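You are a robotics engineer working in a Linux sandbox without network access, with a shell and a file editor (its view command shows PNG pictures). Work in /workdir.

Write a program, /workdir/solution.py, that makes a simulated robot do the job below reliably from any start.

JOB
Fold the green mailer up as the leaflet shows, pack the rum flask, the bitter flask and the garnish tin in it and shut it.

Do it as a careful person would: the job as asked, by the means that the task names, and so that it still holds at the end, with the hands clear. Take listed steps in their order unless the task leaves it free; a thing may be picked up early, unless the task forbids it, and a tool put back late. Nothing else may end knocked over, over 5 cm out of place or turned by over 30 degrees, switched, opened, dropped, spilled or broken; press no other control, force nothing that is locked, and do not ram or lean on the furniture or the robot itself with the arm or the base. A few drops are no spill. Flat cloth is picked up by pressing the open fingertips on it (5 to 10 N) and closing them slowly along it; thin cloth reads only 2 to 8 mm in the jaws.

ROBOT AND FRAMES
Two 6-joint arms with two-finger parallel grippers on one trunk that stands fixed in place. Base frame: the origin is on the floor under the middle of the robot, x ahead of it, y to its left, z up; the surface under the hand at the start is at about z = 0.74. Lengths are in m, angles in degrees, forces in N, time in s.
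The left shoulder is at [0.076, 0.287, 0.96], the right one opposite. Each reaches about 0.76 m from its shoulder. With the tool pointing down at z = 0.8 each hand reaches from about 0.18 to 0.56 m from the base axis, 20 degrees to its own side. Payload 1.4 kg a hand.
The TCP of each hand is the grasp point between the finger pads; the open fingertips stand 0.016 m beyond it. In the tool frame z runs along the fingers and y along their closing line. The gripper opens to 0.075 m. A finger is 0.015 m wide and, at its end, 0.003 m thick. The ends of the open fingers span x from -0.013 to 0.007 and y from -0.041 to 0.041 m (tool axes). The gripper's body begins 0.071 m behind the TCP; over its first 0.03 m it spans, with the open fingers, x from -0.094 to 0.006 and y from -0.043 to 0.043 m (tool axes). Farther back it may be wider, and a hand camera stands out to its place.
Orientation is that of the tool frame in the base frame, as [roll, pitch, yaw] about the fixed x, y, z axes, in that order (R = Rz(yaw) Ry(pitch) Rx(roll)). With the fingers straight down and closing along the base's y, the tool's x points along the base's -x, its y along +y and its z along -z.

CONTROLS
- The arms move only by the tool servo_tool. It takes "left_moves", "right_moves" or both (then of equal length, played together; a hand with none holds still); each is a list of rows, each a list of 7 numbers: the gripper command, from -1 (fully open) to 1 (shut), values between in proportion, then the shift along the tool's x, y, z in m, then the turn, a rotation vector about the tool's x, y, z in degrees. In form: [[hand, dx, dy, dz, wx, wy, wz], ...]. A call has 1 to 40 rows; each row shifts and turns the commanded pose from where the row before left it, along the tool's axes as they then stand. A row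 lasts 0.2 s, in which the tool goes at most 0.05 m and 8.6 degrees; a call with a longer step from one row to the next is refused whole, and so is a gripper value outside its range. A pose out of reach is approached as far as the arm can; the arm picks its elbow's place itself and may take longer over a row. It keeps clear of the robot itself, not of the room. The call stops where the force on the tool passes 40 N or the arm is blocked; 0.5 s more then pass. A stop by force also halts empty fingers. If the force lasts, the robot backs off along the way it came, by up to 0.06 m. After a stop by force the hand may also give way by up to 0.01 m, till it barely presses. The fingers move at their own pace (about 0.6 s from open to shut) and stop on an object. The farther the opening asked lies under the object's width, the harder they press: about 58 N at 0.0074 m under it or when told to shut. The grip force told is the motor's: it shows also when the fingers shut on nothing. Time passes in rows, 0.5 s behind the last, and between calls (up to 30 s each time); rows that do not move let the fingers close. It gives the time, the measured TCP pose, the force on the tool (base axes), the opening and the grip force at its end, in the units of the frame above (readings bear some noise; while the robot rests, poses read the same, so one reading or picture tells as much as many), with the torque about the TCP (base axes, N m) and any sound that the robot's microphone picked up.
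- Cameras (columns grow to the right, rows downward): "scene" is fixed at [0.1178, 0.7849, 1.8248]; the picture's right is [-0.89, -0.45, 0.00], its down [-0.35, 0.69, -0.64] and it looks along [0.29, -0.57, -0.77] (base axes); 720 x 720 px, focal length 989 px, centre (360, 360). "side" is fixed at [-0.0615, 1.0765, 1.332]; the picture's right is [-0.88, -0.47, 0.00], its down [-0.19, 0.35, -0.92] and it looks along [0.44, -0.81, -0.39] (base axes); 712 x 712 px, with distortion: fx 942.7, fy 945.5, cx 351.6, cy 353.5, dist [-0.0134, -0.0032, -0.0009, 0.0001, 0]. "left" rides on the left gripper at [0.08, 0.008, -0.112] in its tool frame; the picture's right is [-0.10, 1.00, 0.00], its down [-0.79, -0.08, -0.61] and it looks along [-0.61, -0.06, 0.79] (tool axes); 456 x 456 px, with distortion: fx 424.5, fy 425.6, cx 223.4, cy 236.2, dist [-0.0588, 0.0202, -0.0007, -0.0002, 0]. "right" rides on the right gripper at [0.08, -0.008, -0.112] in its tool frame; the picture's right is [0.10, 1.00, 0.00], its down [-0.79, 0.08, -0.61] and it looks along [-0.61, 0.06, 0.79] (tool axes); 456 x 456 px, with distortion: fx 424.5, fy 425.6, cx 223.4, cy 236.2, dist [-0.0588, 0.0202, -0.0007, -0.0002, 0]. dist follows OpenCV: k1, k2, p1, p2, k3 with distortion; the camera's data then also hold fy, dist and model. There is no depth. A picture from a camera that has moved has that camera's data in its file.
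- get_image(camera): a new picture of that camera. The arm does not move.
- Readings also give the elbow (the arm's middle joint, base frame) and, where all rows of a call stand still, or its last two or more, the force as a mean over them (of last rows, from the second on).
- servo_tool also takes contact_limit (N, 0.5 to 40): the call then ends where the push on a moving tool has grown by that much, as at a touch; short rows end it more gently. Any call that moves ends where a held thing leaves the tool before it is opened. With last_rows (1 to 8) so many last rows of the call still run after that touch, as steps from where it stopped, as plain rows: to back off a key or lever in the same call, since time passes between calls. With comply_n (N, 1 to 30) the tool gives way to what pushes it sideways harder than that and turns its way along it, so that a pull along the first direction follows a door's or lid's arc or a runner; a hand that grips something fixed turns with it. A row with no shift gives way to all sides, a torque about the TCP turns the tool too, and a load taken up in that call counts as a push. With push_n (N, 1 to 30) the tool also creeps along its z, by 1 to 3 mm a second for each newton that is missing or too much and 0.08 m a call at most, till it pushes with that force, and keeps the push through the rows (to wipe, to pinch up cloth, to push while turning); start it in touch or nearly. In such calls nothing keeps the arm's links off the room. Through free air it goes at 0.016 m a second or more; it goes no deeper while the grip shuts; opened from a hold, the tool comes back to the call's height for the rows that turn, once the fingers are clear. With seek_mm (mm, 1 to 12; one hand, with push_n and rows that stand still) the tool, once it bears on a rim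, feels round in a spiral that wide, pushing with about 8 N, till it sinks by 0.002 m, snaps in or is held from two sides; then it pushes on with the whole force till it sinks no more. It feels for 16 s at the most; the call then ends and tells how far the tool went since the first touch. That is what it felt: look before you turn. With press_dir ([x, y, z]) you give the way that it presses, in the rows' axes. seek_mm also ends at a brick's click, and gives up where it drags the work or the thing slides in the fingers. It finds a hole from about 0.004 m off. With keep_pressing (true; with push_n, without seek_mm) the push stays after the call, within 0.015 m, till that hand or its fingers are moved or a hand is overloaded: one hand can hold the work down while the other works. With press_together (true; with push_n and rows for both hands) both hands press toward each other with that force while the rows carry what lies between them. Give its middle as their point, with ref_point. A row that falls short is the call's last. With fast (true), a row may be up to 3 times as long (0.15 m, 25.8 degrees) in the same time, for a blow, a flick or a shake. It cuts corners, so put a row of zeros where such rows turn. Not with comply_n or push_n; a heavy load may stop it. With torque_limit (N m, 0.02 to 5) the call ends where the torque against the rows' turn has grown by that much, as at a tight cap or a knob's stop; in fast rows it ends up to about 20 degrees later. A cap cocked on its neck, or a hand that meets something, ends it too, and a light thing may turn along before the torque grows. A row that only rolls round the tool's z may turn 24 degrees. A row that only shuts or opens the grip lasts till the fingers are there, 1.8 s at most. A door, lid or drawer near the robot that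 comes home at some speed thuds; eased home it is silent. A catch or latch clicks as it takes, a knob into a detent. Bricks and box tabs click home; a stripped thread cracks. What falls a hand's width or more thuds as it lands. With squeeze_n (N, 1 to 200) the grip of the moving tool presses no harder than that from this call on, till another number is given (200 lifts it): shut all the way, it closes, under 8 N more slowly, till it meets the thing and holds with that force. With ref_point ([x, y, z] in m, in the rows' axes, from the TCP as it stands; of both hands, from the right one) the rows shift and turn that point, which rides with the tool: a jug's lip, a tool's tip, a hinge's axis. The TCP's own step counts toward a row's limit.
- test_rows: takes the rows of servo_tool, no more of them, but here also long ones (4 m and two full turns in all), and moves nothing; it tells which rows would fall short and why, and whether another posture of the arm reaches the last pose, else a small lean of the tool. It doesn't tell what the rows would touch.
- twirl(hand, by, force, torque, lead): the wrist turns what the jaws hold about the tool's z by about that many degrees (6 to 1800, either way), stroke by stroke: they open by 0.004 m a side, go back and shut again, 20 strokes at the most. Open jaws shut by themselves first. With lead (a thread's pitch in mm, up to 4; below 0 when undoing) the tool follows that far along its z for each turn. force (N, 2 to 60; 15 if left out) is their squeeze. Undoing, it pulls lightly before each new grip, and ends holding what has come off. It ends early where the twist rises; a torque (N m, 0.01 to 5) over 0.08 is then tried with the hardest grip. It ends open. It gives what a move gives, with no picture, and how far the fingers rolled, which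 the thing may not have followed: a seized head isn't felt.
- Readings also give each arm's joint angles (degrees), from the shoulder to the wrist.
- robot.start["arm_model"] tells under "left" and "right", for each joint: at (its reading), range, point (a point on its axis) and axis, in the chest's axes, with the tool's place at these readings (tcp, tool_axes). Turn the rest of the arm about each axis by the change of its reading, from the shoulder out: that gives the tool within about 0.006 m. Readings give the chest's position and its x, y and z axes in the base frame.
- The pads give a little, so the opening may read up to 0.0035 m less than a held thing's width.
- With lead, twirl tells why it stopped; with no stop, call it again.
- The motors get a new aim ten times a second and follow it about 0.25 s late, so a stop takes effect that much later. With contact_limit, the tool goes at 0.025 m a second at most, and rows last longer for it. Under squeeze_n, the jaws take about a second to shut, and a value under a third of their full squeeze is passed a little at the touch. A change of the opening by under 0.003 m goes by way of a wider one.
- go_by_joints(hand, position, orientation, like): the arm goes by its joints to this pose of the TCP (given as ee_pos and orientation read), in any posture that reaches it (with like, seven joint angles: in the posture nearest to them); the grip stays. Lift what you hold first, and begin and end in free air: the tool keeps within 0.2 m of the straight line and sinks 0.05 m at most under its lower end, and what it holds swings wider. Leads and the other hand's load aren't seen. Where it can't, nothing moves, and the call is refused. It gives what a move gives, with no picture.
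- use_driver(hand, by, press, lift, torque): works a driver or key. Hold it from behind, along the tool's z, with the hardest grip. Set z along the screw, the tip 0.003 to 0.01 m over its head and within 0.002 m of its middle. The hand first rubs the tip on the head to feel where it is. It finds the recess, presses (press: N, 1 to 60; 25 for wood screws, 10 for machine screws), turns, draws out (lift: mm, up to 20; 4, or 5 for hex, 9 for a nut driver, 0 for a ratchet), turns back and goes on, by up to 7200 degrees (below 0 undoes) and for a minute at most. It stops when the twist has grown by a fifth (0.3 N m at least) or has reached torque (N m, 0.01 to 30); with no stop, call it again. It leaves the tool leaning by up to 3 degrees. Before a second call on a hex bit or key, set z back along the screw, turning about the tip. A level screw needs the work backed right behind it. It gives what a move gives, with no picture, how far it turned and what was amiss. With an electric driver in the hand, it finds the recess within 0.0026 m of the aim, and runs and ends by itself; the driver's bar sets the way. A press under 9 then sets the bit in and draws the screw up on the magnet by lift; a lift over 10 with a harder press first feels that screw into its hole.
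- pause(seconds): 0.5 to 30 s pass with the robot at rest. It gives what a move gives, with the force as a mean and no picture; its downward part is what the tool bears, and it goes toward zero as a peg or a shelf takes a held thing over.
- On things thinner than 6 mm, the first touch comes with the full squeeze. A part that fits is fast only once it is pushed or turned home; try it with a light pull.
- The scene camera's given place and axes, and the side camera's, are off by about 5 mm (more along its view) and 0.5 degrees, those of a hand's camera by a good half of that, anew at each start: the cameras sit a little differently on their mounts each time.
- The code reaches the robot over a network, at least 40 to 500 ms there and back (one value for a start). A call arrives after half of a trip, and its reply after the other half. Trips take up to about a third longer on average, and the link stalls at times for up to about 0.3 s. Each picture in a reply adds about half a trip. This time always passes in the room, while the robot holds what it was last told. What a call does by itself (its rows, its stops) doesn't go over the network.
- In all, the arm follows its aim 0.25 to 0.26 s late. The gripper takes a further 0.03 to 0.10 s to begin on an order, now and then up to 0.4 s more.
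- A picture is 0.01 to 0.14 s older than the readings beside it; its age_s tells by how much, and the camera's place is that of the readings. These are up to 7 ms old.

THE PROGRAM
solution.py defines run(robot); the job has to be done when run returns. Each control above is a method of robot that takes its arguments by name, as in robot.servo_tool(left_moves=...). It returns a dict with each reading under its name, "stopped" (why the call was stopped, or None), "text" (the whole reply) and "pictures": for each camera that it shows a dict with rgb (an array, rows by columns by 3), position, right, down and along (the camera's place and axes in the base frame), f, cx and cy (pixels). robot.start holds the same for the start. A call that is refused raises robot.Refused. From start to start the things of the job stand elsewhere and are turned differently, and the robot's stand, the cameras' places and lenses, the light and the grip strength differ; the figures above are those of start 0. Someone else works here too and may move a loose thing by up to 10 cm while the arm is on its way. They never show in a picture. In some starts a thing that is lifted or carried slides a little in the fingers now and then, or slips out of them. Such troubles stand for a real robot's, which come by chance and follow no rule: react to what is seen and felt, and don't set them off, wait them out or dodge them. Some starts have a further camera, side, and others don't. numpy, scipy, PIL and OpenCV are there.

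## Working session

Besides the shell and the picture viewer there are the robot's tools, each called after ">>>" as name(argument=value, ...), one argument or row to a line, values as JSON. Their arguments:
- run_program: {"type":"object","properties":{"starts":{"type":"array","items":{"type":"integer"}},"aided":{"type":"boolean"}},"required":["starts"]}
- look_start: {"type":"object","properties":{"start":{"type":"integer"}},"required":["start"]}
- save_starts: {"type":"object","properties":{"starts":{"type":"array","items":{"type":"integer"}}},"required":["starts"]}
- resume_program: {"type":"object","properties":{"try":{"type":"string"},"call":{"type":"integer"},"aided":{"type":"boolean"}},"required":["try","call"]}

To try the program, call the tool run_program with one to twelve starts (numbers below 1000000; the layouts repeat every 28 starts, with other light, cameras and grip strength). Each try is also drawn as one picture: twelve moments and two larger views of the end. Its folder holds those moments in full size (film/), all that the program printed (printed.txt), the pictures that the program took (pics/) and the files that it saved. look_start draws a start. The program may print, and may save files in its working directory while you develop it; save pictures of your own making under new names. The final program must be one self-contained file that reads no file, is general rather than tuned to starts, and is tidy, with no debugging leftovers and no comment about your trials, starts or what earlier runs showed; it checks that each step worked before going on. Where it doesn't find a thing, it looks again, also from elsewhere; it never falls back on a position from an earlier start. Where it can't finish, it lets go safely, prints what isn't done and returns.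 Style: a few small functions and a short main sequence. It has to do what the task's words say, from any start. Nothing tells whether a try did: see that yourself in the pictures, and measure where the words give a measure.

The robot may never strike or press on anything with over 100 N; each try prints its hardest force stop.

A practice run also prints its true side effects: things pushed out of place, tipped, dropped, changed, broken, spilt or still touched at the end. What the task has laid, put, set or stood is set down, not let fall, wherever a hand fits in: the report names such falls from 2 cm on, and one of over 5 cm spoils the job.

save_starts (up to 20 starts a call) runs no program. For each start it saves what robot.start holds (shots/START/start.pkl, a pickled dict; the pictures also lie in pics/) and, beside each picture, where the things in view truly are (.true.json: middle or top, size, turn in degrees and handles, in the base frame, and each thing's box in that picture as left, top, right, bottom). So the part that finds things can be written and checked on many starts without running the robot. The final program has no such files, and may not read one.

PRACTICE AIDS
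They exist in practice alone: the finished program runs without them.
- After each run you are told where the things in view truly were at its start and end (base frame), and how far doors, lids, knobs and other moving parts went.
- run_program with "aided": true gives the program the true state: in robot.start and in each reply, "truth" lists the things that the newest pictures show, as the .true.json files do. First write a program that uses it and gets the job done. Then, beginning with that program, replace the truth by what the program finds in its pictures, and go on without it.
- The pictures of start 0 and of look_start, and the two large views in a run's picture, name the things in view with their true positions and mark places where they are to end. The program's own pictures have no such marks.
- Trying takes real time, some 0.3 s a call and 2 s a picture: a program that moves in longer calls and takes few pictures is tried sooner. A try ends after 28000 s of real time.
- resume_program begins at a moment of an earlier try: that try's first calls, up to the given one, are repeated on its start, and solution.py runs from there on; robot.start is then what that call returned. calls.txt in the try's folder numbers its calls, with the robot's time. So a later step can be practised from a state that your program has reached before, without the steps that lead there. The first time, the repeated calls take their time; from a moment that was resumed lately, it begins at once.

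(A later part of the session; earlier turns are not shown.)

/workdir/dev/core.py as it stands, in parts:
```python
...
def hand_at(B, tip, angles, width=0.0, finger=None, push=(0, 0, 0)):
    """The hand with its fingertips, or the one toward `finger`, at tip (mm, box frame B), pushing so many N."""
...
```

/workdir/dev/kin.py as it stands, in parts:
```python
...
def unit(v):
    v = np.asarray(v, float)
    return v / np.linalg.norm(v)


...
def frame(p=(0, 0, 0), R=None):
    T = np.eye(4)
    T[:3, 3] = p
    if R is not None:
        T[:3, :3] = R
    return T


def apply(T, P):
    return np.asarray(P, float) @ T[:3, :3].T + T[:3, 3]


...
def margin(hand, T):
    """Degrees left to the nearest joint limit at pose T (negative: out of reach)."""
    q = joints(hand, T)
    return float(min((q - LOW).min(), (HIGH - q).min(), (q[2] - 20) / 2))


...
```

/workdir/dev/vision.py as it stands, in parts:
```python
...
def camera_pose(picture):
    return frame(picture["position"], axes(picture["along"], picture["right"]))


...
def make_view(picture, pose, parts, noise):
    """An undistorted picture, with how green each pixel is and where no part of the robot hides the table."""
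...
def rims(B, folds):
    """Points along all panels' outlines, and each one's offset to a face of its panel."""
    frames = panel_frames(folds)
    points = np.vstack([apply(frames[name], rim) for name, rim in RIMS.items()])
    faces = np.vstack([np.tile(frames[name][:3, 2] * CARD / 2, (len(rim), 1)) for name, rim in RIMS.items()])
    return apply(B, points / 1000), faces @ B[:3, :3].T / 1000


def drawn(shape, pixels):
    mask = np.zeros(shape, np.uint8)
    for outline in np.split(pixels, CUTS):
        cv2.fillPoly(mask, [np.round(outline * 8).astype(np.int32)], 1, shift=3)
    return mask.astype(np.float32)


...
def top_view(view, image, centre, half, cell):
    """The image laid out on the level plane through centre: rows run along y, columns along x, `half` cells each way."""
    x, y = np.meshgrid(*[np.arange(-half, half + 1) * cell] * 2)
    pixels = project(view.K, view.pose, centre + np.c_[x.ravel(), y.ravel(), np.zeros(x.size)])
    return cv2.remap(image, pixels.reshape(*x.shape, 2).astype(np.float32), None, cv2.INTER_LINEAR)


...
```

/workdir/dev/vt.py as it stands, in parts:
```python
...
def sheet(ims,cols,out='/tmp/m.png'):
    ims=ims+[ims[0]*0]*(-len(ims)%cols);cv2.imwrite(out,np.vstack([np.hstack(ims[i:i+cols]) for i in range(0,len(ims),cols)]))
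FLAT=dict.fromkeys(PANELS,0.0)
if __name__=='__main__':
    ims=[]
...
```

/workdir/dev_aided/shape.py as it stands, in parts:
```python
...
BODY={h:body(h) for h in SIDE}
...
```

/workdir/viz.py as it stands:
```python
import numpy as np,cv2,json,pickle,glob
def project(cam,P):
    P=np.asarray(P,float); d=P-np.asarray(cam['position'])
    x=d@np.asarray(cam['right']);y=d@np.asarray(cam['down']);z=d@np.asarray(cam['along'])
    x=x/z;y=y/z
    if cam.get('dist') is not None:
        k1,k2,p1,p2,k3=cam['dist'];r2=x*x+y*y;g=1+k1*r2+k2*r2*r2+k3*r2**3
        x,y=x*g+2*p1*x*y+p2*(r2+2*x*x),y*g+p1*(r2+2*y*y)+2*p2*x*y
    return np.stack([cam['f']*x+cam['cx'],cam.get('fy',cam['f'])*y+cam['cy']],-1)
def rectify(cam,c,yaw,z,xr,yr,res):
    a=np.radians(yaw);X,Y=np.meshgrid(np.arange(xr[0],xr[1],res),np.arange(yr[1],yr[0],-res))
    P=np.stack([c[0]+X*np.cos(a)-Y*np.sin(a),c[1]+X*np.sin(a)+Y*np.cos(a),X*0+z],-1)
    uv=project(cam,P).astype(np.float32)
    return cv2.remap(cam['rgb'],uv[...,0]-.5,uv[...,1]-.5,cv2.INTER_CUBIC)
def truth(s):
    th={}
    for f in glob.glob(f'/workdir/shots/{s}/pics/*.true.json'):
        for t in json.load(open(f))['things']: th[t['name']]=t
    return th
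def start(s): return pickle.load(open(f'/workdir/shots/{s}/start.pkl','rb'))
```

>>> run_program(
  starts=[26,0,7,15],
  aided=true,
)

```text
start 26: the program ran to its end; ended at 149 s after 55 calls; force stops 0; side effects: none; picture: runs/058_start26/film.png
truly, at the start (base frame, m): green mailer middle [0.434, 0.072, 0.741], turned -97.0 degrees; rum flask middle [0.603, -0.36, 0.76], turned 101.0 degrees; green mailer inside top [0.437, 0.071, 0.743], turned -97.0 degrees; bitter flask middle [0.585, -0.27, 0.76], turned 97.0 degrees; garnish tin middle [0.567, -0.18, 0.759], turned 104.0 degrees; green mailer front wall middle [0.346, 0.082, 0.741], turned to 0.0 degrees (shut 90.0, open 0.0); green mailer right front ear middle [0.334, -0.038, 0.741], turned to -0.0 degrees (shut 90.0, open 0.0); green mailer left front ear middle [0.361, 0.201, 0.741], turned to -0.0 degrees (shut 90.0, open 0.0); green mailer right outer wall middle [0.419, -0.058, 0.741], turned to -0.0 degrees (shut 90.0, open 0.0); green mailer right wall top middle [0.415, -0.092, 0.741], turned to 0.0 degrees (shut 90.0, open 0.0); green mailer right inner wall middle [0.411, -0.126, 0.741], turned to 0.0 degrees (shut 90.0, open 0.0); green mailer left outer wall middle [0.448, 0.201, 0.741], turned to -0.0 degrees (shut 90.0, open 0.0); green mailer back wall middle [0.521, 0.062, 0.741], turned to -0.0 degrees (shut 90.0, open 0.0); green mailer right back ear middle [0.506, -0.057, 0.741], turned to 0.0 degrees (shut 90.0, open 0.0); green mailer left wall top middle [0.452, 0.235, 0.741], turned to 0.0 degrees (shut 90.0, open 0.0); green mailer left inner wall middle [0.456, 0.269, 0.741], turned to 0.0 degrees (shut 90.0, open 0.0)
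truly, at the end (base frame, m): green mailer middle [0.434, 0.072, 0.741], turned -97.0 degrees; rum flask middle [0.603, -0.36, 0.76], turned 101.0 degrees; green mailer inside top [0.437, 0.071, 0.743], turned -97.0 degrees; bitter flask middle [0.585, -0.27, 0.76], turned 97.0 degrees; garnish tin middle [0.567, -0.18, 0.759], turned 104.0 degrees; green mailer right inner wall middle [0.411, -0.126, 0.741], turned to 0.0 degrees (shut 90.0, open 0.0); green mailer right wall top middle [0.415, -0.092, 0.741], turned to 0.0 degrees (shut 90.0, open 0.0); green mailer left inner wall middle [0.456, 0.269, 0.741], turned to 0.0 degrees (shut 90.0, open 0.0); green mailer left front ear middle [0.361, 0.201, 0.741], turned to -0.0 degrees (shut 90.0, open 0.0); green mailer left wall top middle [0.452, 0.235, 0.741], turned to 0.0 degrees (shut 90.0, open 0.0); green mailer right front ear middle [0.334, -0.038, 0.741], turned to -0.0 degrees (shut 90.0, open 0.0); green mailer right outer wall middle [0.419, -0.058, 0.741], turned to -0.0 degrees (shut 90.0, open 0.0); goods board middle [0.585, -0.27, 0.745], turned 11.0 degrees; green mailer left outer wall middle [0.448, 0.201, 0.741], turned to -0.0 degrees (shut 90.0, open 0.0); green mailer right back ear middle [0.506, -0.057, 0.741], turned to 0.0 degrees (shut 90.0, open 0.0); green mailer left back ear middle [0.533, 0.181, 0.741], turned to 0.0 degrees (shut 90.0, open 0.0)
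truly, parts that move: green mailer front wall turns from 90 (shut) to 0 (open) degrees: 0 at the start, 0 to 0 on the way, 0 at the end; green mailer right front ear turns from 90 (shut) to 0 (open) degrees: -0 at the start, -0 to -0 on the way, -0 at the end; green mailer left front ear turns from 90 (shut) to 0 (open) degrees: -0 at the start, -0 to -0 on the way, -0 at the end; green mailer right outer wall turns from 90 (shut) to 0 (open) degrees: -0 at the start, -0 to -0 on the way, -0 at the end; green mailer right wall top turns from 90 (shut) to 0 (open) degrees: 0 at the start, 0 to 0 on the way, 0 at the end; green mailer right inner wall turns from 90 (shut) to 0 (open) degrees: 0 at the start, 0 to 0 on the way, 0 at the end; green mailer left outer wall turns from 90 (shut) to 0 (open) degrees: -0 at the start, -0 to -0 on the way, -0 at the end; green mailer back wall turns from 90 (shut) to 0 (open) degrees: -0 at the start, -0 to -0 on the way, -0 at the end
view left 127 0.98 track [-0.1  -0.65  0.9  -0.2   0.16  0.1 ] [-2.2  2.3  0.5]
view left 150 0.97 track [-0.12 -0.3   0.33  0.39  0.15 -0.21] [-2.1  2.  -1.3]
view left 112 0.99 track [-0.03 -0.33  0.51 -0.13 -0.14 -0.02] [-1.6  1.  -0.8]
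view left 248 0.99 track [-0.02 -0.27  0.14  0.19  0.23 -0.01] [-1.4  0.6  0.7]
view left 293 0.98 track [ 0.09 -0.08  0.01  0.17 -0.09 -0.11] [-0.5 -0.6 -0. ]
view left 130 0.98 track [ 0.12 -0.72  0.88 -0.35 -0.33 -0.06] [-2.1  1.2  0.4]
view left 172 0.97 track [-0.06 -0.09  0.07  0.09  0.07 -0.21] [-0.5  0.4  0.2]
view left 116 0.98 track [ 0.06  0.22 -0.22  0.27 -0.17 -0.39] [-0.5 -0.4 -0.2]
view left 239 0.99 track [-0.28  0.5  -0.44  0.46  0.22 -0.4 ] [ 0.8  1.6 -0.4]
view left 135 0.92 track [-0.14 -0.31  0.32 -0.37 -0.4  -0.71] [ 0.  -0.1  0.6]
view left 143 0.98 track [-0.32 -0.08 -0.32  0.75 -0.24 -0.72] [0.5 1.5 0.1]
view left 131 0.95 track [-0.36 -0.05  0.08  0.02 -0.24 -0.72] [ 0.3  1.5 -0.1]
view right 160 0.99 track [-0.07 -1.82  3.55 -1.85 -0.1  -0.  ] [-2.1 -1.8 -0.5]
view right 124 0.98 track [-0.01 -0.16  0.46 -0.03 -0.21  0.09] [-1.2 -1.4 -1.8]
view right 147 0.95 track [ 0.1  -0.49  0.72 -0.32 -0.03  0.1 ] [-1.6 -1.1  0. ]
view right 282 0.98 track [-0.06 -0.61  0.54  0.01 -0.24 -0.16] [-2.2 -0.2 -0.4]
view right 133 0.98 track [ 0.1  -0.52  0.98 -0.56 -0.48 -0.11] [-1.8 -0.6 -1.4]
view right 239 0.98 track [-0.06 -0.07  0.11  0.19 -0.01 -0.17] [-0.8 -0.9 -0.2]
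view right 130 0.98 track [ 0.09 -0.46  0.66 -0.5   0.13 -0.05] [-0.6 -0.1 -0.1]
view right 294 0.99 track [-0.16  0.32 -0.22  0.22  0.17 -0.14] [ 0.4 -1.1 -1.1]
view right 250 0.99 track [-0.42  0.53 -0.35  0.68 -0.42 -0.79] [ 0.2 -1.5 -0.1]
view right 121 0.96 track [-0.08 -0.2   0.29 -0.19 -0.1  -0.2 ] [ 0.2 -0.4  0.6]
view right 133 0.99 track [-0.04 -0.14  0.15  0.09 -0.09  0.02] [-0.7 -0.6 -0.1]
view right 165 0.99 track [-0.14 -0.12  0.2  -0.1  -0.24 -0.24] [-0.1 -0.7  0.1]
moved [-0.  -0.1  0.   1.5 -0.3  0.5] [ 0.   0.   0.  -1.4  1.   0. ] [12, 12]
adjust [-0.93 -4.27 -3.13 -0.18 -1.07 -1.62] [ 0.81  0.53 -0.34  0.1   0.74 -0.6  -0.1   0.04 -0.01  2.21  5.11 -1.92] [-0.58  0.16  0.36  0.78 -0.64 -0.66  0.19  0.02  0.01 -0.45 -2.39  6.26] rms 0.91
world [ 0.   0.  -0.6 -3.5  1.8 -0. ] 141.9
dict_keys(['stopped', 'text', 'taken', 'truth', 'pictures']) taken

start 0: the program ran to its end; ended at 132 s after 54 calls; force stops 0; side effects: none; picture: runs/058_start0/film.png
truly, at the start (base frame, m): green mailer middle [0.439, 0.19, 0.741], turned -125.0 degrees; rum flask middle [0.498, -0.172, 0.76], turned 4.0 degrees; green mailer inside top [0.442, 0.188, 0.743], turned -125.0 degrees; bitter flask middle [0.59, -0.165, 0.76], turned 0.0 degrees; garnish tin middle [0.682, -0.159, 0.759], turned 7.0 degrees; green mailer right inner wall middle [0.326, 0.027, 0.741], turned to 0.0 degrees (shut 90.0, open 0.0); green mailer right front ear middle [0.299, 0.141, 0.741], turned to -0.0 degrees (shut 90.0, open 0.0); green mailer right wall top middle [0.345, 0.055, 0.741], turned to 0.0 degrees (shut 90.0, open 0.0); green mailer right back ear middle [0.442, 0.043, 0.741], turned to 0.0 degrees (shut 90.0, open 0.0); green mailer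 right outer wall middle [0.365, 0.084, 0.741], turned to -0.0 degrees (shut 90.0, open 0.0); green mailer right lid wing middle [0.52, 0.0, 0.741], turned to 0.0 degrees (shut 90.0, open 0.0); goods board middle [0.59, -0.165, 0.745], turned -86.0 degrees; green mailer front wall middle [0.367, 0.24, 0.741], turned to 0.0 degrees (shut 90.0, open 0.0); green mailer back wall middle [0.511, 0.14, 0.741], turned to -0.0 degrees (shut 90.0, open 0.0); green mailer lid middle [0.582, 0.091, 0.741], turned to -0.0 degrees (shut 90.0, open 0.0); green mailer left front ear middle [0.436, 0.338, 0.741], turned to -0.0 degrees (shut 90.0, open 0.0)
truly, at the end (base frame, m): green mailer middle [0.439, 0.19, 0.741], turned -125.0 degrees; rum flask middle [0.498, -0.172, 0.76], turned 4.0 degrees; green mailer inside top [0.442, 0.188, 0.743], turned -125.0 degrees; bitter flask middle [0.59, -0.165, 0.76], turned 0.0 degrees; garnish tin middle [0.682, -0.159, 0.759], turned 7.0 degrees; green mailer left front ear middle [0.436, 0.338, 0.741], turned to -0.0 degrees (shut 90.0, open 0.0); green mailer front wall middle [0.367, 0.24, 0.741], turned to 0.0 degrees (shut 90.0, open 0.0); green mailer left outer wall middle [0.513, 0.297, 0.741], turned to -0.0 degrees (shut 90.0, open 0.0); green mailer left wall top middle [0.532, 0.326, 0.741], turned to 0.0 degrees (shut 90.0, open 0.0); green mailer left inner wall middle [0.552, 0.354, 0.741], turned to 0.0 degrees (shut 90.0, open 0.0); green mailer right front ear middle [0.299, 0.141, 0.741], turned to -0.0 degrees (shut 90.0, open 0.0); goods board middle [0.59, -0.165, 0.745], turned -86.0 degrees; green mailer right inner wall middle [0.326, 0.027, 0.741], turned to 0.0 degrees (shut 90.0, open 0.0); green mailer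 left back ear middle [0.578, 0.24, 0.741], turned to 0.0 degrees (shut 90.0, open 0.0); green mailer right outer wall middle [0.365, 0.084, 0.741], turned to -0.0 degrees (shut 90.0, open 0.0); green mailer right wall top middle [0.345, 0.055, 0.741], turned to 0.0 degrees (shut 90.0, open 0.0)
truly, parts that move: green mailer right inner wall turns from 90 (shut) to 0 (open) degrees: 0 at the start, 0 to 0 on the way, 0 at the end; green mailer right front ear turns from 90 (shut) to 0 (open) degrees: -0 at the start, -0 to -0 on the way, -0 at the end; green mailer right wall top turns from 90 (shut) to 0 (open) degrees: 0 at the start, 0 to 0 on the way, 0 at the end; green mailer right back ear turns from 90 (shut) to 0 (open) degrees: 0 at the start, 0 to 0 on the way, 0 at the end; green mailer right outer wall turns from 90 (shut) to 0 (open) degrees: -0 at the start, -0 to -0 on the way, -0 at the end; green mailer right lid wing turns from 90 (shut) to 0 (open) degrees: 0 at the start, 0 to 0 on the way, 0 at the end; green mailer front wall turns from 90 (shut) to 0 (open) degrees: 0 at the start, 0 to 0 on the way, 0 at the end; green mailer back wall turns from 90 (shut) to 0 (open) degrees: -0 at the start, -0 to -0 on the way, -0 at the end
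view left 106 0.92 track [-0.22  0.02 -0.07  0.19  0.2  -0.02] [-0.2  2.   0.3]
view left 197 0.96 track [-0.09  0.19  0.02  0.24  0.16 -0.45] [-1.1  0.4 -0.8]
view left 129 0.98 track [-0.24  0.08 -0.03  0.26 -0.26 -0.05] [-0.4  0.9 -1. ]
view left 225 0.96 track [-0.05  0.16  0.04 -0.13  0.14 -0.24] [ 0.4  0.7 -0.5]
view left 156 0.98 track [-0.28 -0.47  0.5  -0.39 -0.2  -0.32] [0.3 2.1 0.2]
view left 45 0.07 track [-0.1   0.17  0.12 -0.09  0.09 -0.29] [-0.2  1.3 -1.1]
view left 105 0.97 track [-0.22  0.12  0.28 -0.46 -0.01 -0.52] [ 0.9  0.9 -1.8]
view left 180 0.99 track [-0.21 -0.07 -0.02  0.62  0.37 -0.93] [-2.2  0.9 -0.1]
view left 91 0.99 track [-0.25  0.22 -0.24  0.41 -0.49 -0.22] [-0.3  0.4  0.1]
view left 130 0.96 track [-0.    0.22 -0.61  0.35 -0.12 -0.34] [ 0.9 -0.3  1.3]
view left 211 0.99 track [-0.23  0.17  0.11 -0.17 -0.23 -0.29] [ 0.5  0.5 -1.5]
view left 121 0.88 track [-0.23  0.19 -0.13  0.12  0.05 -0.43] [ 0.3  0.9 -0.2]
view right 239 0.98 track [ 0.26 -0.23  0.23  0.38  0.18  0.5 ] [-2.2 -1.  -1.2]
view right 182 0.97 track [ 0.21 -0.46  0.67 -0.48 -0.01  0.13] [-1.9  0.5  0.8]
view right 199 0.97 track [ 0.19  0.16  0.34 -0.49 -0.22  0.17] [-1.6  1.  -2.8]
view right 266 0.97 track [ 0.57  0.11  0.12 -0.6   0.55  0.53] [ 0.5  2.3 -0.4]
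view right 166 0.95 track [ 0.25 -0.29  0.51 -0.38  0.33  0.14] [-1.2  0.5 -0. ]
view right 270 0.96 track [ 0.21  0.09 -0.09  0.11  0.04  0.22] [-1.   0.9 -0.1]
view right 113 0.95 track [ 0.28  0.24 -1.03  0.94 -0.26  0.17] [-2.5  1.7  2.2]
view right 285 0.97 track [-0.01 -0.    0.23 -0.3   0.3  -0.11] [-0.4 -0.6 -1.8]
view right 151 0.96 track [ 0.04 -0.25  0.35 -0.09  0.21  0.08] [-0.7 -0.2  0. ]
view right 279 0.95 track [ 0.17  0.43 -0.15  0.02 -0.3  -0.31] [-0.7  1.2 -1. ]
view right 216 0.94 track [-0.05 -0.19  0.42 -0.48 -0.3  -0.13] [-1.  -0.4  0.5]
view right 139 0.92 track [-0.06 -0.31  0.43 -0.09 -0.07 -0.15] [-0.6 -1.4  0.4]
moved [ 0.   0.2 -0.1 -4.2  0.2  0.3] [ 0.   0.   0.1  2.9 -1.6  0. ] [11, 12]
adjust [  2.86 -15.68  -8.75   0.25  -0.96  -0.02] [-3.25  0.91  0.68  4.08 -0.54 -0.92 -0.25 -0.04  0.05 -2.17 -1.37  2.04] [ 2.37  0.25 -0.11 -2.64 -0.6   0.01  0.21 -0.15 -0.05 -2.65  0.69  2.79] rms 0.93
world [ 0.   0.   2.9 -4.6 -4.   0. ] 124.3
dict_keys(['stopped', 'text', 'taken', 'truth', 'pictures']) taken

start 7: the program ran to its end; ended at 137 s after 56 calls; force stops 0; side effects: none; picture: runs/058_start7/film.png
truly, at the start (base frame, m): green mailer middle [0.339, 0.252, 0.741], turned -80.0 degrees; rum flask middle [0.513, -0.299, 0.76], turned 100.0 degrees; green mailer inside top [0.343, 0.252, 0.743], turned -80.0 degrees; bitter flask middle [0.496, -0.209, 0.76], turned 96.0 degrees; garnish tin middle [0.479, -0.119, 0.759], turned 103.0 degrees; green mailer right front ear middle [0.274, 0.119, 0.741], turned to -0.0 degrees (shut 90.0, open 0.0); green mailer right outer wall middle [0.361, 0.123, 0.741], turned to -0.0 degrees (shut 90.0, open 0.0); green mailer right wall top middle [0.367, 0.089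, 0.741], turned to 0.0 degrees (shut 90.0, open 0.0); green mailer right inner wall middle [0.373, 0.055, 0.741], turned to 0.0 degrees (shut 90.0, open 0.0); green mailer front wall middle [0.253, 0.237, 0.741], turned to 0.0 degrees (shut 90.0, open 0.0); green mailer right back ear middle [0.445, 0.148, 0.741], turned to 0.0 degrees (shut 90.0, open 0.0); green mailer back wall middle [0.426, 0.266, 0.741], turned to -0.0 degrees (shut 90.0, open 0.0); green mailer right lid wing middle [0.53, 0.172, 0.741], turned to 0.0 degrees (shut 90.0, open 0.0); green mailer left front ear middle [0.234, 0.355, 0.741], turned to -0.0 degrees (shut 90.0, open 0.0); green mailer lid middle [0.511, 0.281, 0.741], turned to -0.0 degrees (shut 90.0, open 0.0); green mailer left outer wall middle [0.318, 0.38, 0.741], turned to -0.0 degrees (shut 90.0, open 0.0)
truly, at the end (base frame, m): green mailer middle [0.339, 0.252, 0.741], turned -80.0 degrees; rum flask middle [0.513, -0.299, 0.76], turned 100.0 degrees; green mailer inside top [0.343, 0.252, 0.743], turned -80.0 degrees; bitter flask middle [0.496, -0.209, 0.76], turned 96.0 degrees; garnish tin middle [0.479, -0.119, 0.759], turned 103.0 degrees; green mailer left inner wall middle [0.306, 0.448, 0.741], turned to 0.0 degrees (shut 90.0, open 0.0); green mailer left wall top middle [0.312, 0.414, 0.741], turned to 0.0 degrees (shut 90.0, open 0.0); green mailer left outer wall middle [0.318, 0.38, 0.741], turned to -0.0 degrees (shut 90.0, open 0.0); green mailer left front ear middle [0.234, 0.355, 0.741], turned to -0.0 degrees (shut 90.0, open 0.0); green mailer left back ear middle [0.405, 0.384, 0.741], turned to 0.0 degrees (shut 90.0, open 0.0); goods board middle [0.496, -0.209, 0.745], turned 10.0 degrees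; green mailer left lid wing middle [0.493, 0.389, 0.741], turned to 0.0 degrees (shut 90.0, open 0.0); green mailer front wall middle [0.253, 0.237, 0.741], turned to 0.0 degrees (shut 90.0, open 0.0); green mailer back wall middle [0.426, 0.266, 0.741], turned to -0.0 degrees (shut 90.0, open 0.0); green mailer lid middle [0.511, 0.281, 0.741], turned to -0.0 degrees (shut 90.0, open 0.0); green mailer right inner wall middle [0.373, 0.055, 0.741], turned to 0.0 degrees (shut 90.0, open 0.0)
truly, parts that move: green mailer right front ear turns from 90 (shut) to 0 (open) degrees: -0 at the start, -0 to -0 on the way, -0 at the end; green mailer right outer wall turns from 90 (shut) to 0 (open) degrees: -0 at the start, -0 to -0 on the way, -0 at the end; green mailer right wall top turns from 90 (shut) to 0 (open) degrees: 0 at the start, 0 to 0 on the way, 0 at the end; green mailer right inner wall turns from 90 (shut) to 0 (open) degrees: 0 at the start, 0 to 0 on the way, 0 at the end; green mailer front wall turns from 90 (shut) to 0 (open) degrees: 0 at the start, 0 to 0 on the way, 0 at the end; green mailer right back ear turns from 90 (shut) to 0 (open) degrees: 0 at the start, 0 to 0 on the way, 0 at the end; green mailer back wall turns from 90 (shut) to 0 (open) degrees: -0 at the start, -0 to -0 on the way, -0 at the end; green mailer right lid wing turns from 90 (shut) to 0 (open) degrees: 0 at the start, 0 to 0 on the way, 0 at the end
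view left 226 0.98 track [-0.07 -0.11  0.13 -0.18  0.32  0.05] [-0.6  1.1 -0.1]
view left 168 0.98 track [-0.12 -0.12  0.05  0.27 -0.22 -0.1 ] [-1.3 -0.   0.3]
view left 208 0.98 track [-0.31 -0.01  0.05  0.07 -0.11 -0.45] [-0.2  1.2 -0.2]
view left 144 0.99 track [-0.26 -0.19  0.4  -0.28 -0.05 -0.25] [-0.2  1.7 -0.7]
view left 101 0.78 track [ 0.09  0.01 -0.25  0.11  0.33  0.12] [0.7 0.7 0.3]
view left 166 0.98 track [ 0.22  0.08 -0.43 -0.08  0.16  0.26] [1.7 0.4 0.1]
view left 169 0.99 track [ 0.14  0.28 -0.46  0.   -0.31 -0.08] [ 2.1 -0.1  1.3]
view left 113 0.99 track [-0.06 -0.   -0.17 -0.    0.   -0.3 ] [ 0.8 -0.3  0.3]
view left 113 0.99 track [ 0.28 -0.23 -0.38  0.43  0.51  0.41] [1.8 0.5 0.9]
view left 198 0.98 track [ 0.02  0.41 -0.08 -0.4  -0.34 -0.29] [ 1.3 -0.7 -0. ]
view left 98 0.98 track [ 0.02 -0.05 -0.15 -0.24 -0.22 -0.29] [ 1.5 -0.7  0.7]
view left 135 0.99 track [-0.21  0.48 -0.48 -0.02 -0.1  -0.4 ] [ 2.2 -0.4  0.4]
view right 201 0.99 track [ 0.27 -0.5   1.08 -0.87  0.29  0.33] [-1.8  0.5 -0.4]
view right 195 0.99 track [ 0.3   0.21  0.23 -0.23 -0.08  0.21] [-2.5  1.2 -2.7]
view right 269 0.97 track [ 0.61 -0.07  0.19 -0.33  0.61  0.21] [-1.   1.7 -0.1]
view right 190 0.98 track [ 0.27  0.05 -0.11 -0.    0.09 -0.  ] [-0.8  1.2  0.2]
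view right 94 0.94 track [ 0.14  0.2  -0.42  0.42  0.02 -0.15] [-0.6  0.6  0.3]
view right 227 1.0 track [ 0.08  0.45 -0.8   0.37 -0.05 -0.21] [ 0.   1.3 -0. ]
view right 208 0.99 track [ 0.05 -0.03  0.36 -0.37  0.31 -0.2 ] [ 0.2 -0.5 -2. ]
view right 272 0.98 track [-0.06 -0.04  0.4  -0.15  0.13 -0.27] [-0.8 -1.2 -1.8]
view right 129 0.95 track [-0.05 -0.37  0.82 -0.8  -0.19 -0.29] [-0.8 -0.7 -0.5]
view right 130 0.97 track [-0.02 -0.7   1.35 -1.01 -0.1  -0.26] [-0.1 -0.2  0.4]
view right 93 0.94 track [-0.01  0.05  0.45 -0.49 -0.22  0.07] [-1.4 -0.9 -1.2]
view right 114 0.99 track [-0.02 -0.84  1.56 -1.05 -0.25 -0.19] [-1.5 -1.5  0.9]
moved [ 0.1 -0.   0.   1.1  1.7 -0.9] [ 0.   0.  -0.   1.2  1.4  0. ] [11, 12]
adjust [-0.26 -2.54 20.12  0.05 -0.69 -1.86] [ 0.37  0.15  0.02 -1.43 -1.43  5.68 -0.44  0.41  0.13  2.15 -1.22 -1.62] [-0.89 -0.41  0.36  0.74  1.34 -0.12  0.17  0.05  0.11 -2.43 -1.12  0.58] rms 0.96
world [ 0.   0.  -0.8  1.9 -3.6  0. ] 129.3
dict_keys(['stopped', 'text', 'taken', 'truth', 'pictures']) taken

start 15: the program ran to its end; ended at 131 s after 54 calls; force stops 0; side effects: none; picture: runs/058_start15/film.png
truly, at the start (base frame, m): green mailer middle [0.462, 0.293, 0.741], turned -4.0 degrees; rum flask middle [0.569, -0.016, 0.76], turned -128.0 degrees; green mailer inside top [0.463, 0.297, 0.743], turned -4.0 degrees; bitter flask middle [0.512, -0.088, 0.76], turned -132.0 degrees; garnish tin middle [0.455, -0.16, 0.759], turned -125.0 degrees; green mailer left front ear middle [0.337, 0.214, 0.741], turned to -0.0 degrees (shut 90.0, open 0.0); green mailer left wall top middle [0.298, 0.304, 0.741], turned to 0.0 degrees (shut 90.0, open 0.0); green mailer left inner wall middle [0.264, 0.306, 0.741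], turned to 0.0 degrees (shut 90.0, open 0.0); green mailer left outer wall middle [0.333, 0.301, 0.741], turned to -0.0 degrees (shut 90.0, open 0.0); green mailer front wall middle [0.457, 0.206, 0.741], turned to 0.0 degrees (shut 90.0, open 0.0); green mailer left back ear middle [0.348, 0.387, 0.741], turned to 0.0 degrees (shut 90.0, open 0.0); green mailer back wall middle [0.468, 0.381, 0.741], turned to -0.0 degrees (shut 90.0, open 0.0); green mailer right front ear middle [0.577, 0.199, 0.741], turned to -0.0 degrees (shut 90.0, open 0.0); green mailer left lid wing middle [0.363, 0.475, 0.741], turned to 0.0 degrees (shut 90.0, open 0.0); green mailer right outer wall middle [0.592, 0.285, 0.741], turned to -0.0 degrees (shut 90.0, open 0.0); green mailer lid middle [0.473, 0.468, 0.741], turned to -0.0 degrees (shut 90.0, open 0.0)
truly, at the end (base frame, m): green mailer middle [0.462, 0.293, 0.741], turned -4.0 degrees; rum flask middle [0.569, -0.016, 0.76], turned -128.0 degrees; green mailer inside top [0.463, 0.297, 0.743], turned -4.0 degrees; bitter flask middle [0.512, -0.088, 0.76], turned -132.0 degrees; garnish tin middle [0.455, -0.16, 0.759], turned -125.0 degrees; green mailer left lid wing middle [0.363, 0.475, 0.741], turned to 0.0 degrees (shut 90.0, open 0.0); green mailer left back ear middle [0.348, 0.387, 0.741], turned to 0.0 degrees (shut 90.0, open 0.0); green mailer left wall top middle [0.298, 0.304, 0.741], turned to 0.0 degrees (shut 90.0, open 0.0); green mailer left inner wall middle [0.264, 0.306, 0.741], turned to 0.0 degrees (shut 90.0, open 0.0); green mailer left outer wall middle [0.333, 0.301, 0.741], turned to -0.0 degrees (shut 90.0, open 0.0); green mailer lid middle [0.473, 0.468, 0.741], turned to -0.0 degrees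 (shut 90.0, open 0.0); green mailer back wall middle [0.468, 0.381, 0.741], turned to -0.0 degrees (shut 90.0, open 0.0); green mailer tuck flap middle [0.478, 0.55, 0.741], turned to -0.0 degrees (shut 90.0, open 0.0); green mailer left front ear middle [0.337, 0.214, 0.741], turned to -0.0 degrees (shut 90.0, open 0.0); green mailer right lid wing middle [0.583, 0.461, 0.741], turned to 0.0 degrees (shut 90.0, open 0.0); goods board middle [0.512, -0.088, 0.745], turned 142.0 degrees
truly, parts that move: green mailer left front ear turns from 90 (shut) to 0 (open) degrees: -0 at the start, -0 to -0 on the way, -0 at the end; green mailer left wall top turns from 90 (shut) to 0 (open) degrees: 0 at the start, 0 to 0 on the way, 0 at the end; green mailer left inner wall turns from 90 (shut) to 0 (open) degrees: 0 at the start, 0 to 0 on the way, 0 at the end; green mailer left outer wall turns from 90 (shut) to 0 (open) degrees: -0 at the start, -0 to -0 on the way, -0 at the end; green mailer front wall turns from 90 (shut) to 0 (open) degrees: 0 at the start, 0 to 0 on the way, 0 at the end; green mailer left back ear turns from 90 (shut) to 0 (open) degrees: 0 at the start, 0 to 0 on the way, 0 at the end; green mailer back wall turns from 90 (shut) to 0 (open) degrees: -0 at the start, -0 to -0 on the way, -0 at the end; green mailer right front ear turns from 90 (shut) to 0 (open) degrees: -0 at the start, -0 to -0 on the way, -0 at the end
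view left 118 0.94 track [-0.05  0.4   0.04 -0.44  0.01  0.11] [ 0.2  0.4 -1.2]
view left 177 0.98 track [-0.82  0.21  0.59 -1.26 -0.67 -0.86] [ 0.9  2.  -1.8]
view left 128 0.93 track [-0.19  0.02  0.06 -0.52  0.08 -0.17] [ 1.6  1.2 -0.3]
view left 133 0.99 track [ 0.03 -0.39  0.48 -0.43  0.07  0.06] [-0.1 -0.   0.7]
view left 199 0.98 track [-0.52 -0.11  0.13 -0.24 -0.32 -0.81] [ 0.4  1.6 -0.4]
view left 120 0.86 track [ 0.11  0.11 -0.36  0.29  0.28 -0.21] [0.5 0.5 0.4]
view left 171 0.99 track [-0.45 -0.28  0.47 -0.88 -0.01 -0.73] [ 0.7  1.6 -1.6]
view left 161 0.97 track [ 0.01 -0.1  -0.13  0.17  0.13 -0.15] [0.6 0.1 1.2]
view left 173 0.98 track [ 0.17  0.32 -0.54  0.17  0.11  0.14] [1.6 0.9 0.5]
view left 203 0.9 track [-0.25  0.87 -0.66  0.23 -0.5  -0.64] [1.4 0.8 0.8]
view left 171 0.95 track [-0.13 -0.08 -0.04 -0.13 -0.14 -0.17] [0.8 0.3 0.7]
view left 168 0.99 track [-0.22  0.36 -0.28 -0.22 -0.53 -0.28] [ 1.6 -0.7 -0.2]
view right 164 0.97 track [ 0.38 -0.6   0.82  0.05  0.58  0.44] [-3.9 -1.2  0. ]
view right 138 0.96 track [ 0.12 -1.08  2.05 -1.24  0.04 -0.23] [-2.2 -0.8  0.7]
view right 198 0.99 track [ 0.35 -0.33  1.26 -0.46  0.16  0.14] [-4.  -0.5 -3.8]
view right 178 0.97 track [ 0.37 -0.08  0.54 -0.12  0.14  0.17] [-3.2 -0.3 -2.4]
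view right 275 0.98 track [ 0.43 -0.07  0.09  0.08  0.63  0.09] [-1.6  0.6  0.2]
view right 246 0.96 track [-0.13  0.13 -0.37 -0.03 -0.18 -0.11] [1.2 0.7 0.6]
view right 173 0.99 track [-0.07  0.07  0.   -0.04  0.18 -0.2 ] [ 1.  -0.7 -1.1]
view right 357 0.97 track [-0.07  0.01  0.03  0.14 -0.07 -0.21] [ 0.  -0.8 -0.4]
view right 270 0.99 track [-0.19 -0.27  0.45 -0.33  0.11 -0.23] [ 0.8 -1.5 -0.2]
view right 106 0.98 track [-0.27 -0.02  0.47 -0.17 -0.48 -0.29] [-0.2 -2.6 -1.7]
view right 220 0.99 track [-0.46  0.35 -0.13 -0.34 -0.59 -0.46] [ 2.8 -0.3 -0.7]
view right 116 0.96 track [-0.16 -0.87  1.47 -0.72 -0.14 -0.32] [-0.1 -2.6  1.1]
moved [-0.  -0.1  0.1  2.4 -0.2  0.3] [ 0.   0.  -0.   1.7  1.1  0. ] [12, 12]
adjust [ -1.87  15.   -13.15  -0.19  -0.74   3.85] [ 3.31  0.5  -0.39 -2.33  3.22 -5.44 -0.07  0.04  0.12  0.38  2.01 -0.24] [-2.06  0.92 -0.47  1.49 -0.3   0.32  0.01 -0.02 -0.04  1.19 -0.45  0.97] rms 1.05
world [ 0.   0.  -2.2  0.7  8.3  0. ] 123.4
dict_keys(['stopped', 'text', 'taken', 'truth', 'pictures']) taken
```

```bash
cd /workdir; ls -lt --time-style=full-iso runs | head -6; for d in runs/058_*; do echo $d; ls -l --time-style=full-iso $d/pics | sed -n '2p;$p'; done
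```

```text
total 240
drwxr-xr-x 4 agent agent 4096 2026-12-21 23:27:38.469028782 +0000 058_start26
drwxr-xr-x 4 agent agent 4096 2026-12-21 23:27:32.509028577 +0000 058_start7
drwxr-xr-x 4 agent agent 4096 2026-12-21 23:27:27.737028412 +0000 058_start15
drwxr-xr-x 4 agent agent 4096 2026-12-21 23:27:27.241028395 +0000 058_start0
drwxr-xr-x 4 agent agent 4096 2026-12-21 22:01:37.980850929 +0000 057_start26
runs/058_start0
-rw-r--r-- 1 agent agent    278 1970-01-01 00:00:00.000000000 +0000 000_left.json
-rw-r--r-- 1 agent agent 238128 1970-01-01 00:00:00.000000000 +0000 068_left.png
runs/058_start15
-rw-r--r-- 1 agent agent    278 1970-01-01 00:00:00.000000000 +0000 000_left.json
-rw-r--r-- 1 agent agent 254058 1970-01-01 00:00:00.000000000 +0000 070_left.png
runs/058_start26
-rw-r--r-- 1 agent agent    279 1970-01-01 00:00:00.000000000 +0000 000_left.json
-rw-r--r-- 1 agent agent 238433 1970-01-01 00:00:00.000000000 +0000 072_left.png
runs/058_start7
-rw-r--r-- 1 agent agent    279 1970-01-01 00:00:00.000000000 +0000 000_left.json
-rw-r--r-- 1 agent agent 227263 1970-01-01 00:00:00.000000000 +0000 071_left.png
```

```bash
cd /workdir; cat > dev/lay2.py <<'E'
from vt import *
def blank(s): m=viz.truth(s)['green mailer'];return frame([*m['centre'][:2],.74],rot(Z,m['yaw']))
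def board(s):
    t=viz.truth(s);P=np.array([t[n]['centre'] for n in('rum flask','bitter flask','garnish tin') if n in t]);d=unit([*(P[-1]-P[0])[:2],0])
    c=t['goods board']['centre'] if 'goods board' in t else t['bitter flask']['centre'];return frame([*c[:2],.74],np.column_stack([d,np.cross(Z,d),Z]))
if __name__=='__main__':
  ims=[]
  for s in range(28):
    d=viz.start(s);p=d['pictures']['scene'];v=make_view(p,camera_pose(p),[],None);c=np.array([.45,.1,.74]);cell=.004;H=130
    im=top_view(v,v.rgb[...,::-1].copy(),c,H,cell);px=lambda P:np.round((np.array(P)[:,:2]-c[:2])/cell+H).astype(np.int32)
    B=blank(s);G=frame((.42,.21,.74));w=gap(B,G)[2]
    for t in np.linspace(0,1,7)[1:]:
        C=frame(B[:3,3]+(G-B)[:3,3]*t,rot(Z,w*t)@B[:3,:3]);P=rims(C,{'front':90})[0];m=drawn(im.shape[:2],(P[:,:2]-c[:2])/cell+H).astype(np.uint8)
        cv2.drawContours(im,cv2.findContours(m,cv2.RETR_EXTERNAL,cv2.CHAIN_APPROX_NONE)[0],-1,(255,0,0) if t<1 else (0,0,255),1)
    cv2.polylines(im,[px(apply(board(s),[(.145,.06,0),(-.145,.06,0),(-.145,-.06,0),(.145,-.06,0)]))],True,(255,255,255),1)
    for x in(.163,.7): cv2.polylines(im,[px([(x,-.4),(x,.6)])],False,(0,255,255),1)
    im=np.ascontiguousarray(im.transpose(1,0,2)[::-1,::-1][30:-30]);cv2.putText(im,str(s),(3,15),0,.5,(255,255,255),2);ims.append(im)
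  sheet(ims,7)
E
python3 dev/lay2.py
```

```text
(no output)
```

View /tmp/m.png

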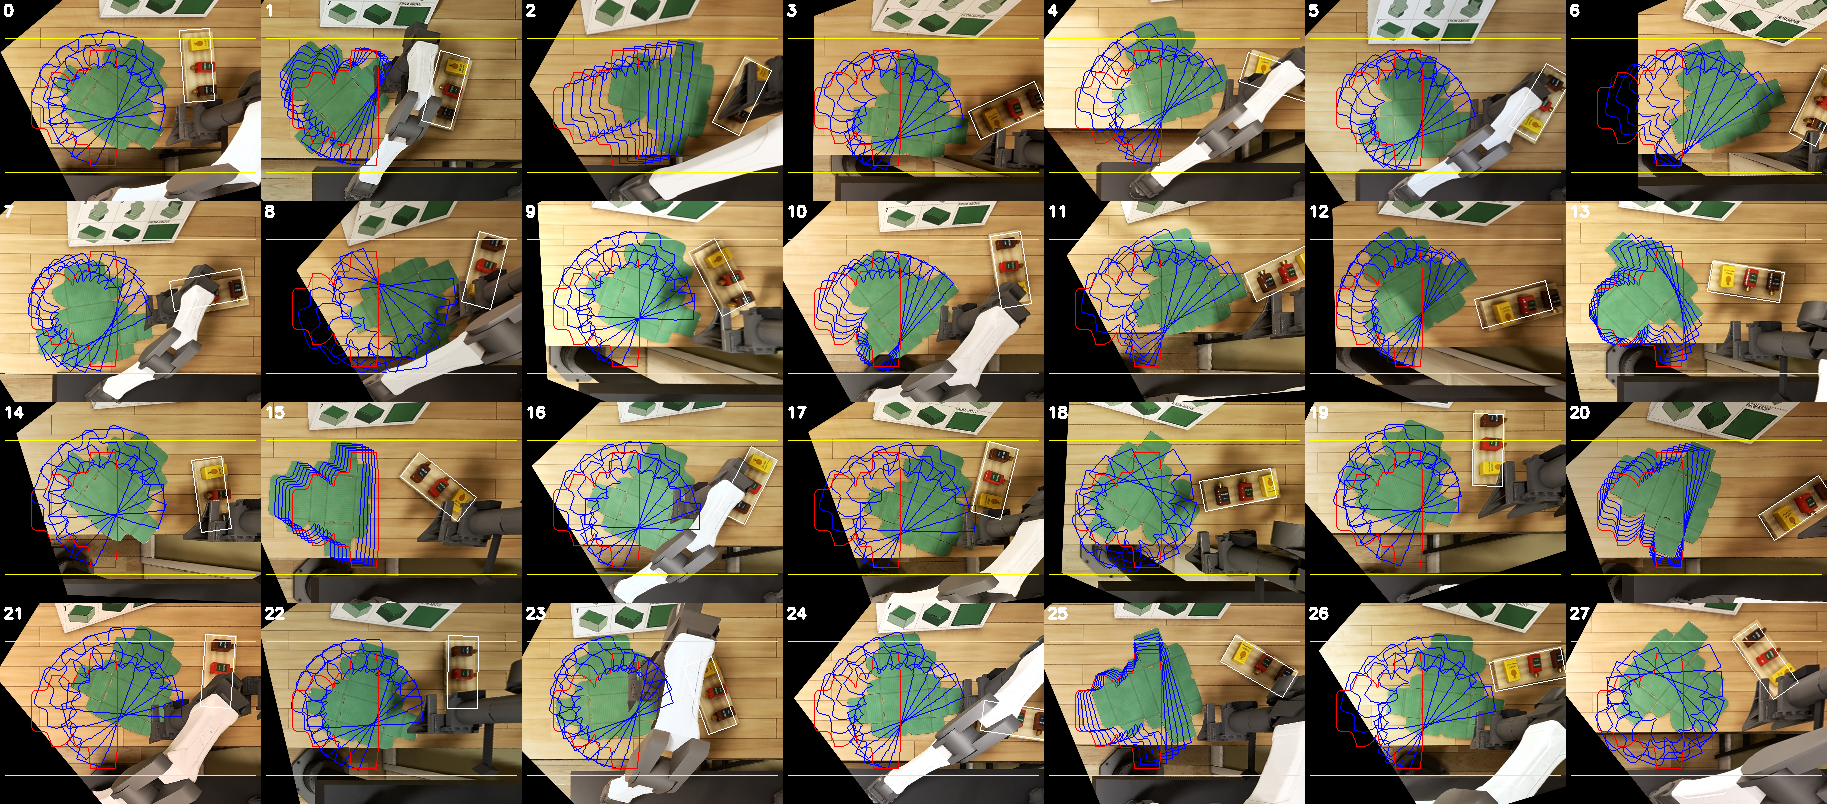

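```bash
cd /workdir; cat > dev/far.py <<'E'
from lay2 import *
from chk import BODY,fingers
import itertools
G=lambda F,tip,lean,tilt,w=60: hand_at(F@frame(np.array(tip)/1000,rot(Y,tilt))@frame(-np.array(tip)/1000),tip,(0,-lean,-90),w).pose
for s in range(28):
    t=viz.truth(s);o=[]
    for n in('rum flask','bitter flask','garnish tin'):
        if n not in t: o.append('?');continue
        I0=frame((*t[n]['centre'][:2],.75),rot(Z,t[n]['yaw']));r=[]
        for h in SIDE:
          for name,leans,tilts,ds,ys in(('plain',(36,),(0,),(0,),(4,)),('tilt',(36,),(-12,0,12),(0,),(4,)),('wide',(30,44),(-15,0,15),(-20,0,20),(-20,4))):
            m=max(margin(h,G(I0@frame(R=rot(Z,f+d)),(0,y,4),l,k)) for f in(0,180) for l in leans for k in tilts for d in ds for y in ys)
            if m>2: r.append(h[0]+name);break
        if not any(x[0]=='r' and x!='rwide' for x in r):
            away=unit([*(I0[:2,3]-(.06,-.3)),0]);F=frame(I0[:3,3],rot(Z,np.degrees(np.arctan2(-away[0],away[1]))))
            hook=[l for l in range(30,80,5) if max(margin('right',hand_at(F,(0,35,10),(0,-l,c)).pose) for c in(0,-180))>2]
            need=next(d for d in range(0,400,10) if max(margin('right',G(frame(-away*d/1000)@I0@frame(R=rot(Z,f)),(0,4,4),36,0)) for f in(0,180))>3)
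            r.append('hook%s need%d ang%d'%(hook[:1],need,np.degrees(np.arccos(abs(I0[:3,1]@away)))))
        o.append(n[0]+':'+','.join(r))
    print(s,*o)
E
python3 dev/far.py
```

```text
0 r:ltilt,rplain b:lwide,rplain g:rwide,hook[35] need110 ang84
1 r:lplain,rplain b:ltilt,rplain g:lwide,rplain
2 r:ltilt,rplain b:rplain g:rplain
3 r:rplain b:rplain g:ltilt,rplain
4 r:rplain b:rplain g:rplain
5 r:rplain b:rplain g:lwide,rplain
6 r:rplain b:rplain g:rplain
7 r:rplain b:lwide,rplain g:ltilt,rplain
8 r:rtilt b:rplain g:lwide,rplain
9 r:ltilt,rplain b:lwide,rplain g:lwide,rtilt
10 r:rwide,hook[30] need80 ang83 b:rplain g:rplain
11 r:rplain b:rplain g:rplain
12 r:rplain b:lwide,rplain g:lplain,rplain
13 r:lwide,rplain b:lplain,rplain g:lplain,rplain
14 r:lplain,rplain b:lwide,rplain g:rplain
15 r:lplain,rtilt b:lplain,rplain g:lplain,rplain
16 r:lwide,rplain b:rplain g:rplain
17 r:rtilt b:rplain g:ltilt,rplain
18 r:lplain,rplain b:ltilt,rplain g:rplain
19 r:hook[65] need170 ang73 b:rwide,hook[35] need70 ang67 g:lwide,rplain
20 r:rplain b:rplain g:lwide,rplain
21 r:rwide,hook[30] need80 ang81 b:rplain g:lwide,rplain
22 r:rwide,hook[30] need80 ang79 b:rplain g:ltilt,rplain
23 r:lplain,rplain b:lplain,rplain g:ltilt,rtilt
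24 r:rplain b:lwide,rplain g:ltilt,rplain
25 r:rplain b:rplain g:rplain
26 r:rplain b:rplain g:lwide,rplain
27 r:rwide,hook[40] need100 ang70 b:rtilt g:rplain
```

```bash
cd /workdir; ls runs/051_start26/pics runs/052_start26/pics | grep png | tr '\n' ' '; python3 - <<'E'
import sys;sys.path[:0]=['/workdir/dev']
from lay2 import *
ims=[]
for s in (0,9,13,15,19,22,25,27):
    d=viz.start(s);t=viz.truth(s)
    for c in('scene','right'):
        p=d['pictures'][c];v=make_view(p,camera_pose(p),[],None);cen=np.array(t['bitter flask']['centre'])+(0,0,.01)
        if c=='scene' and s in(0,9,13,15): ims.append(top_view(v,v.rgb[...,::-1].copy(),cen,227,.0007)[:456,:456]);ims[-1]=cv2.resize(ims[-1],(456,456))
        if c=='right': ims.append(v.rgb[...,::-1])
sheet(ims,4)
E
```

```text
338_side.png 346_side.png 347_scene.png 348_right.png 359_side.png 360_right.png 372_side.png 373_right.png 385_side.png 386_scene.png 401_side.png 407_side.png 412_side.png 425_side.png 431_side.png 436_side.png 339_side.png 347_side.png 348_scene.png 349_right.png 360_side.png 361_right.png 373_side.png 374_right.png 386_side.png 387_scene.png 402_side.png 408_side.png 421_side.png 426_side.png 433_side.png 439_side.png 454_side.png 456_side.png 468_side.png 469_scene.png 
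```

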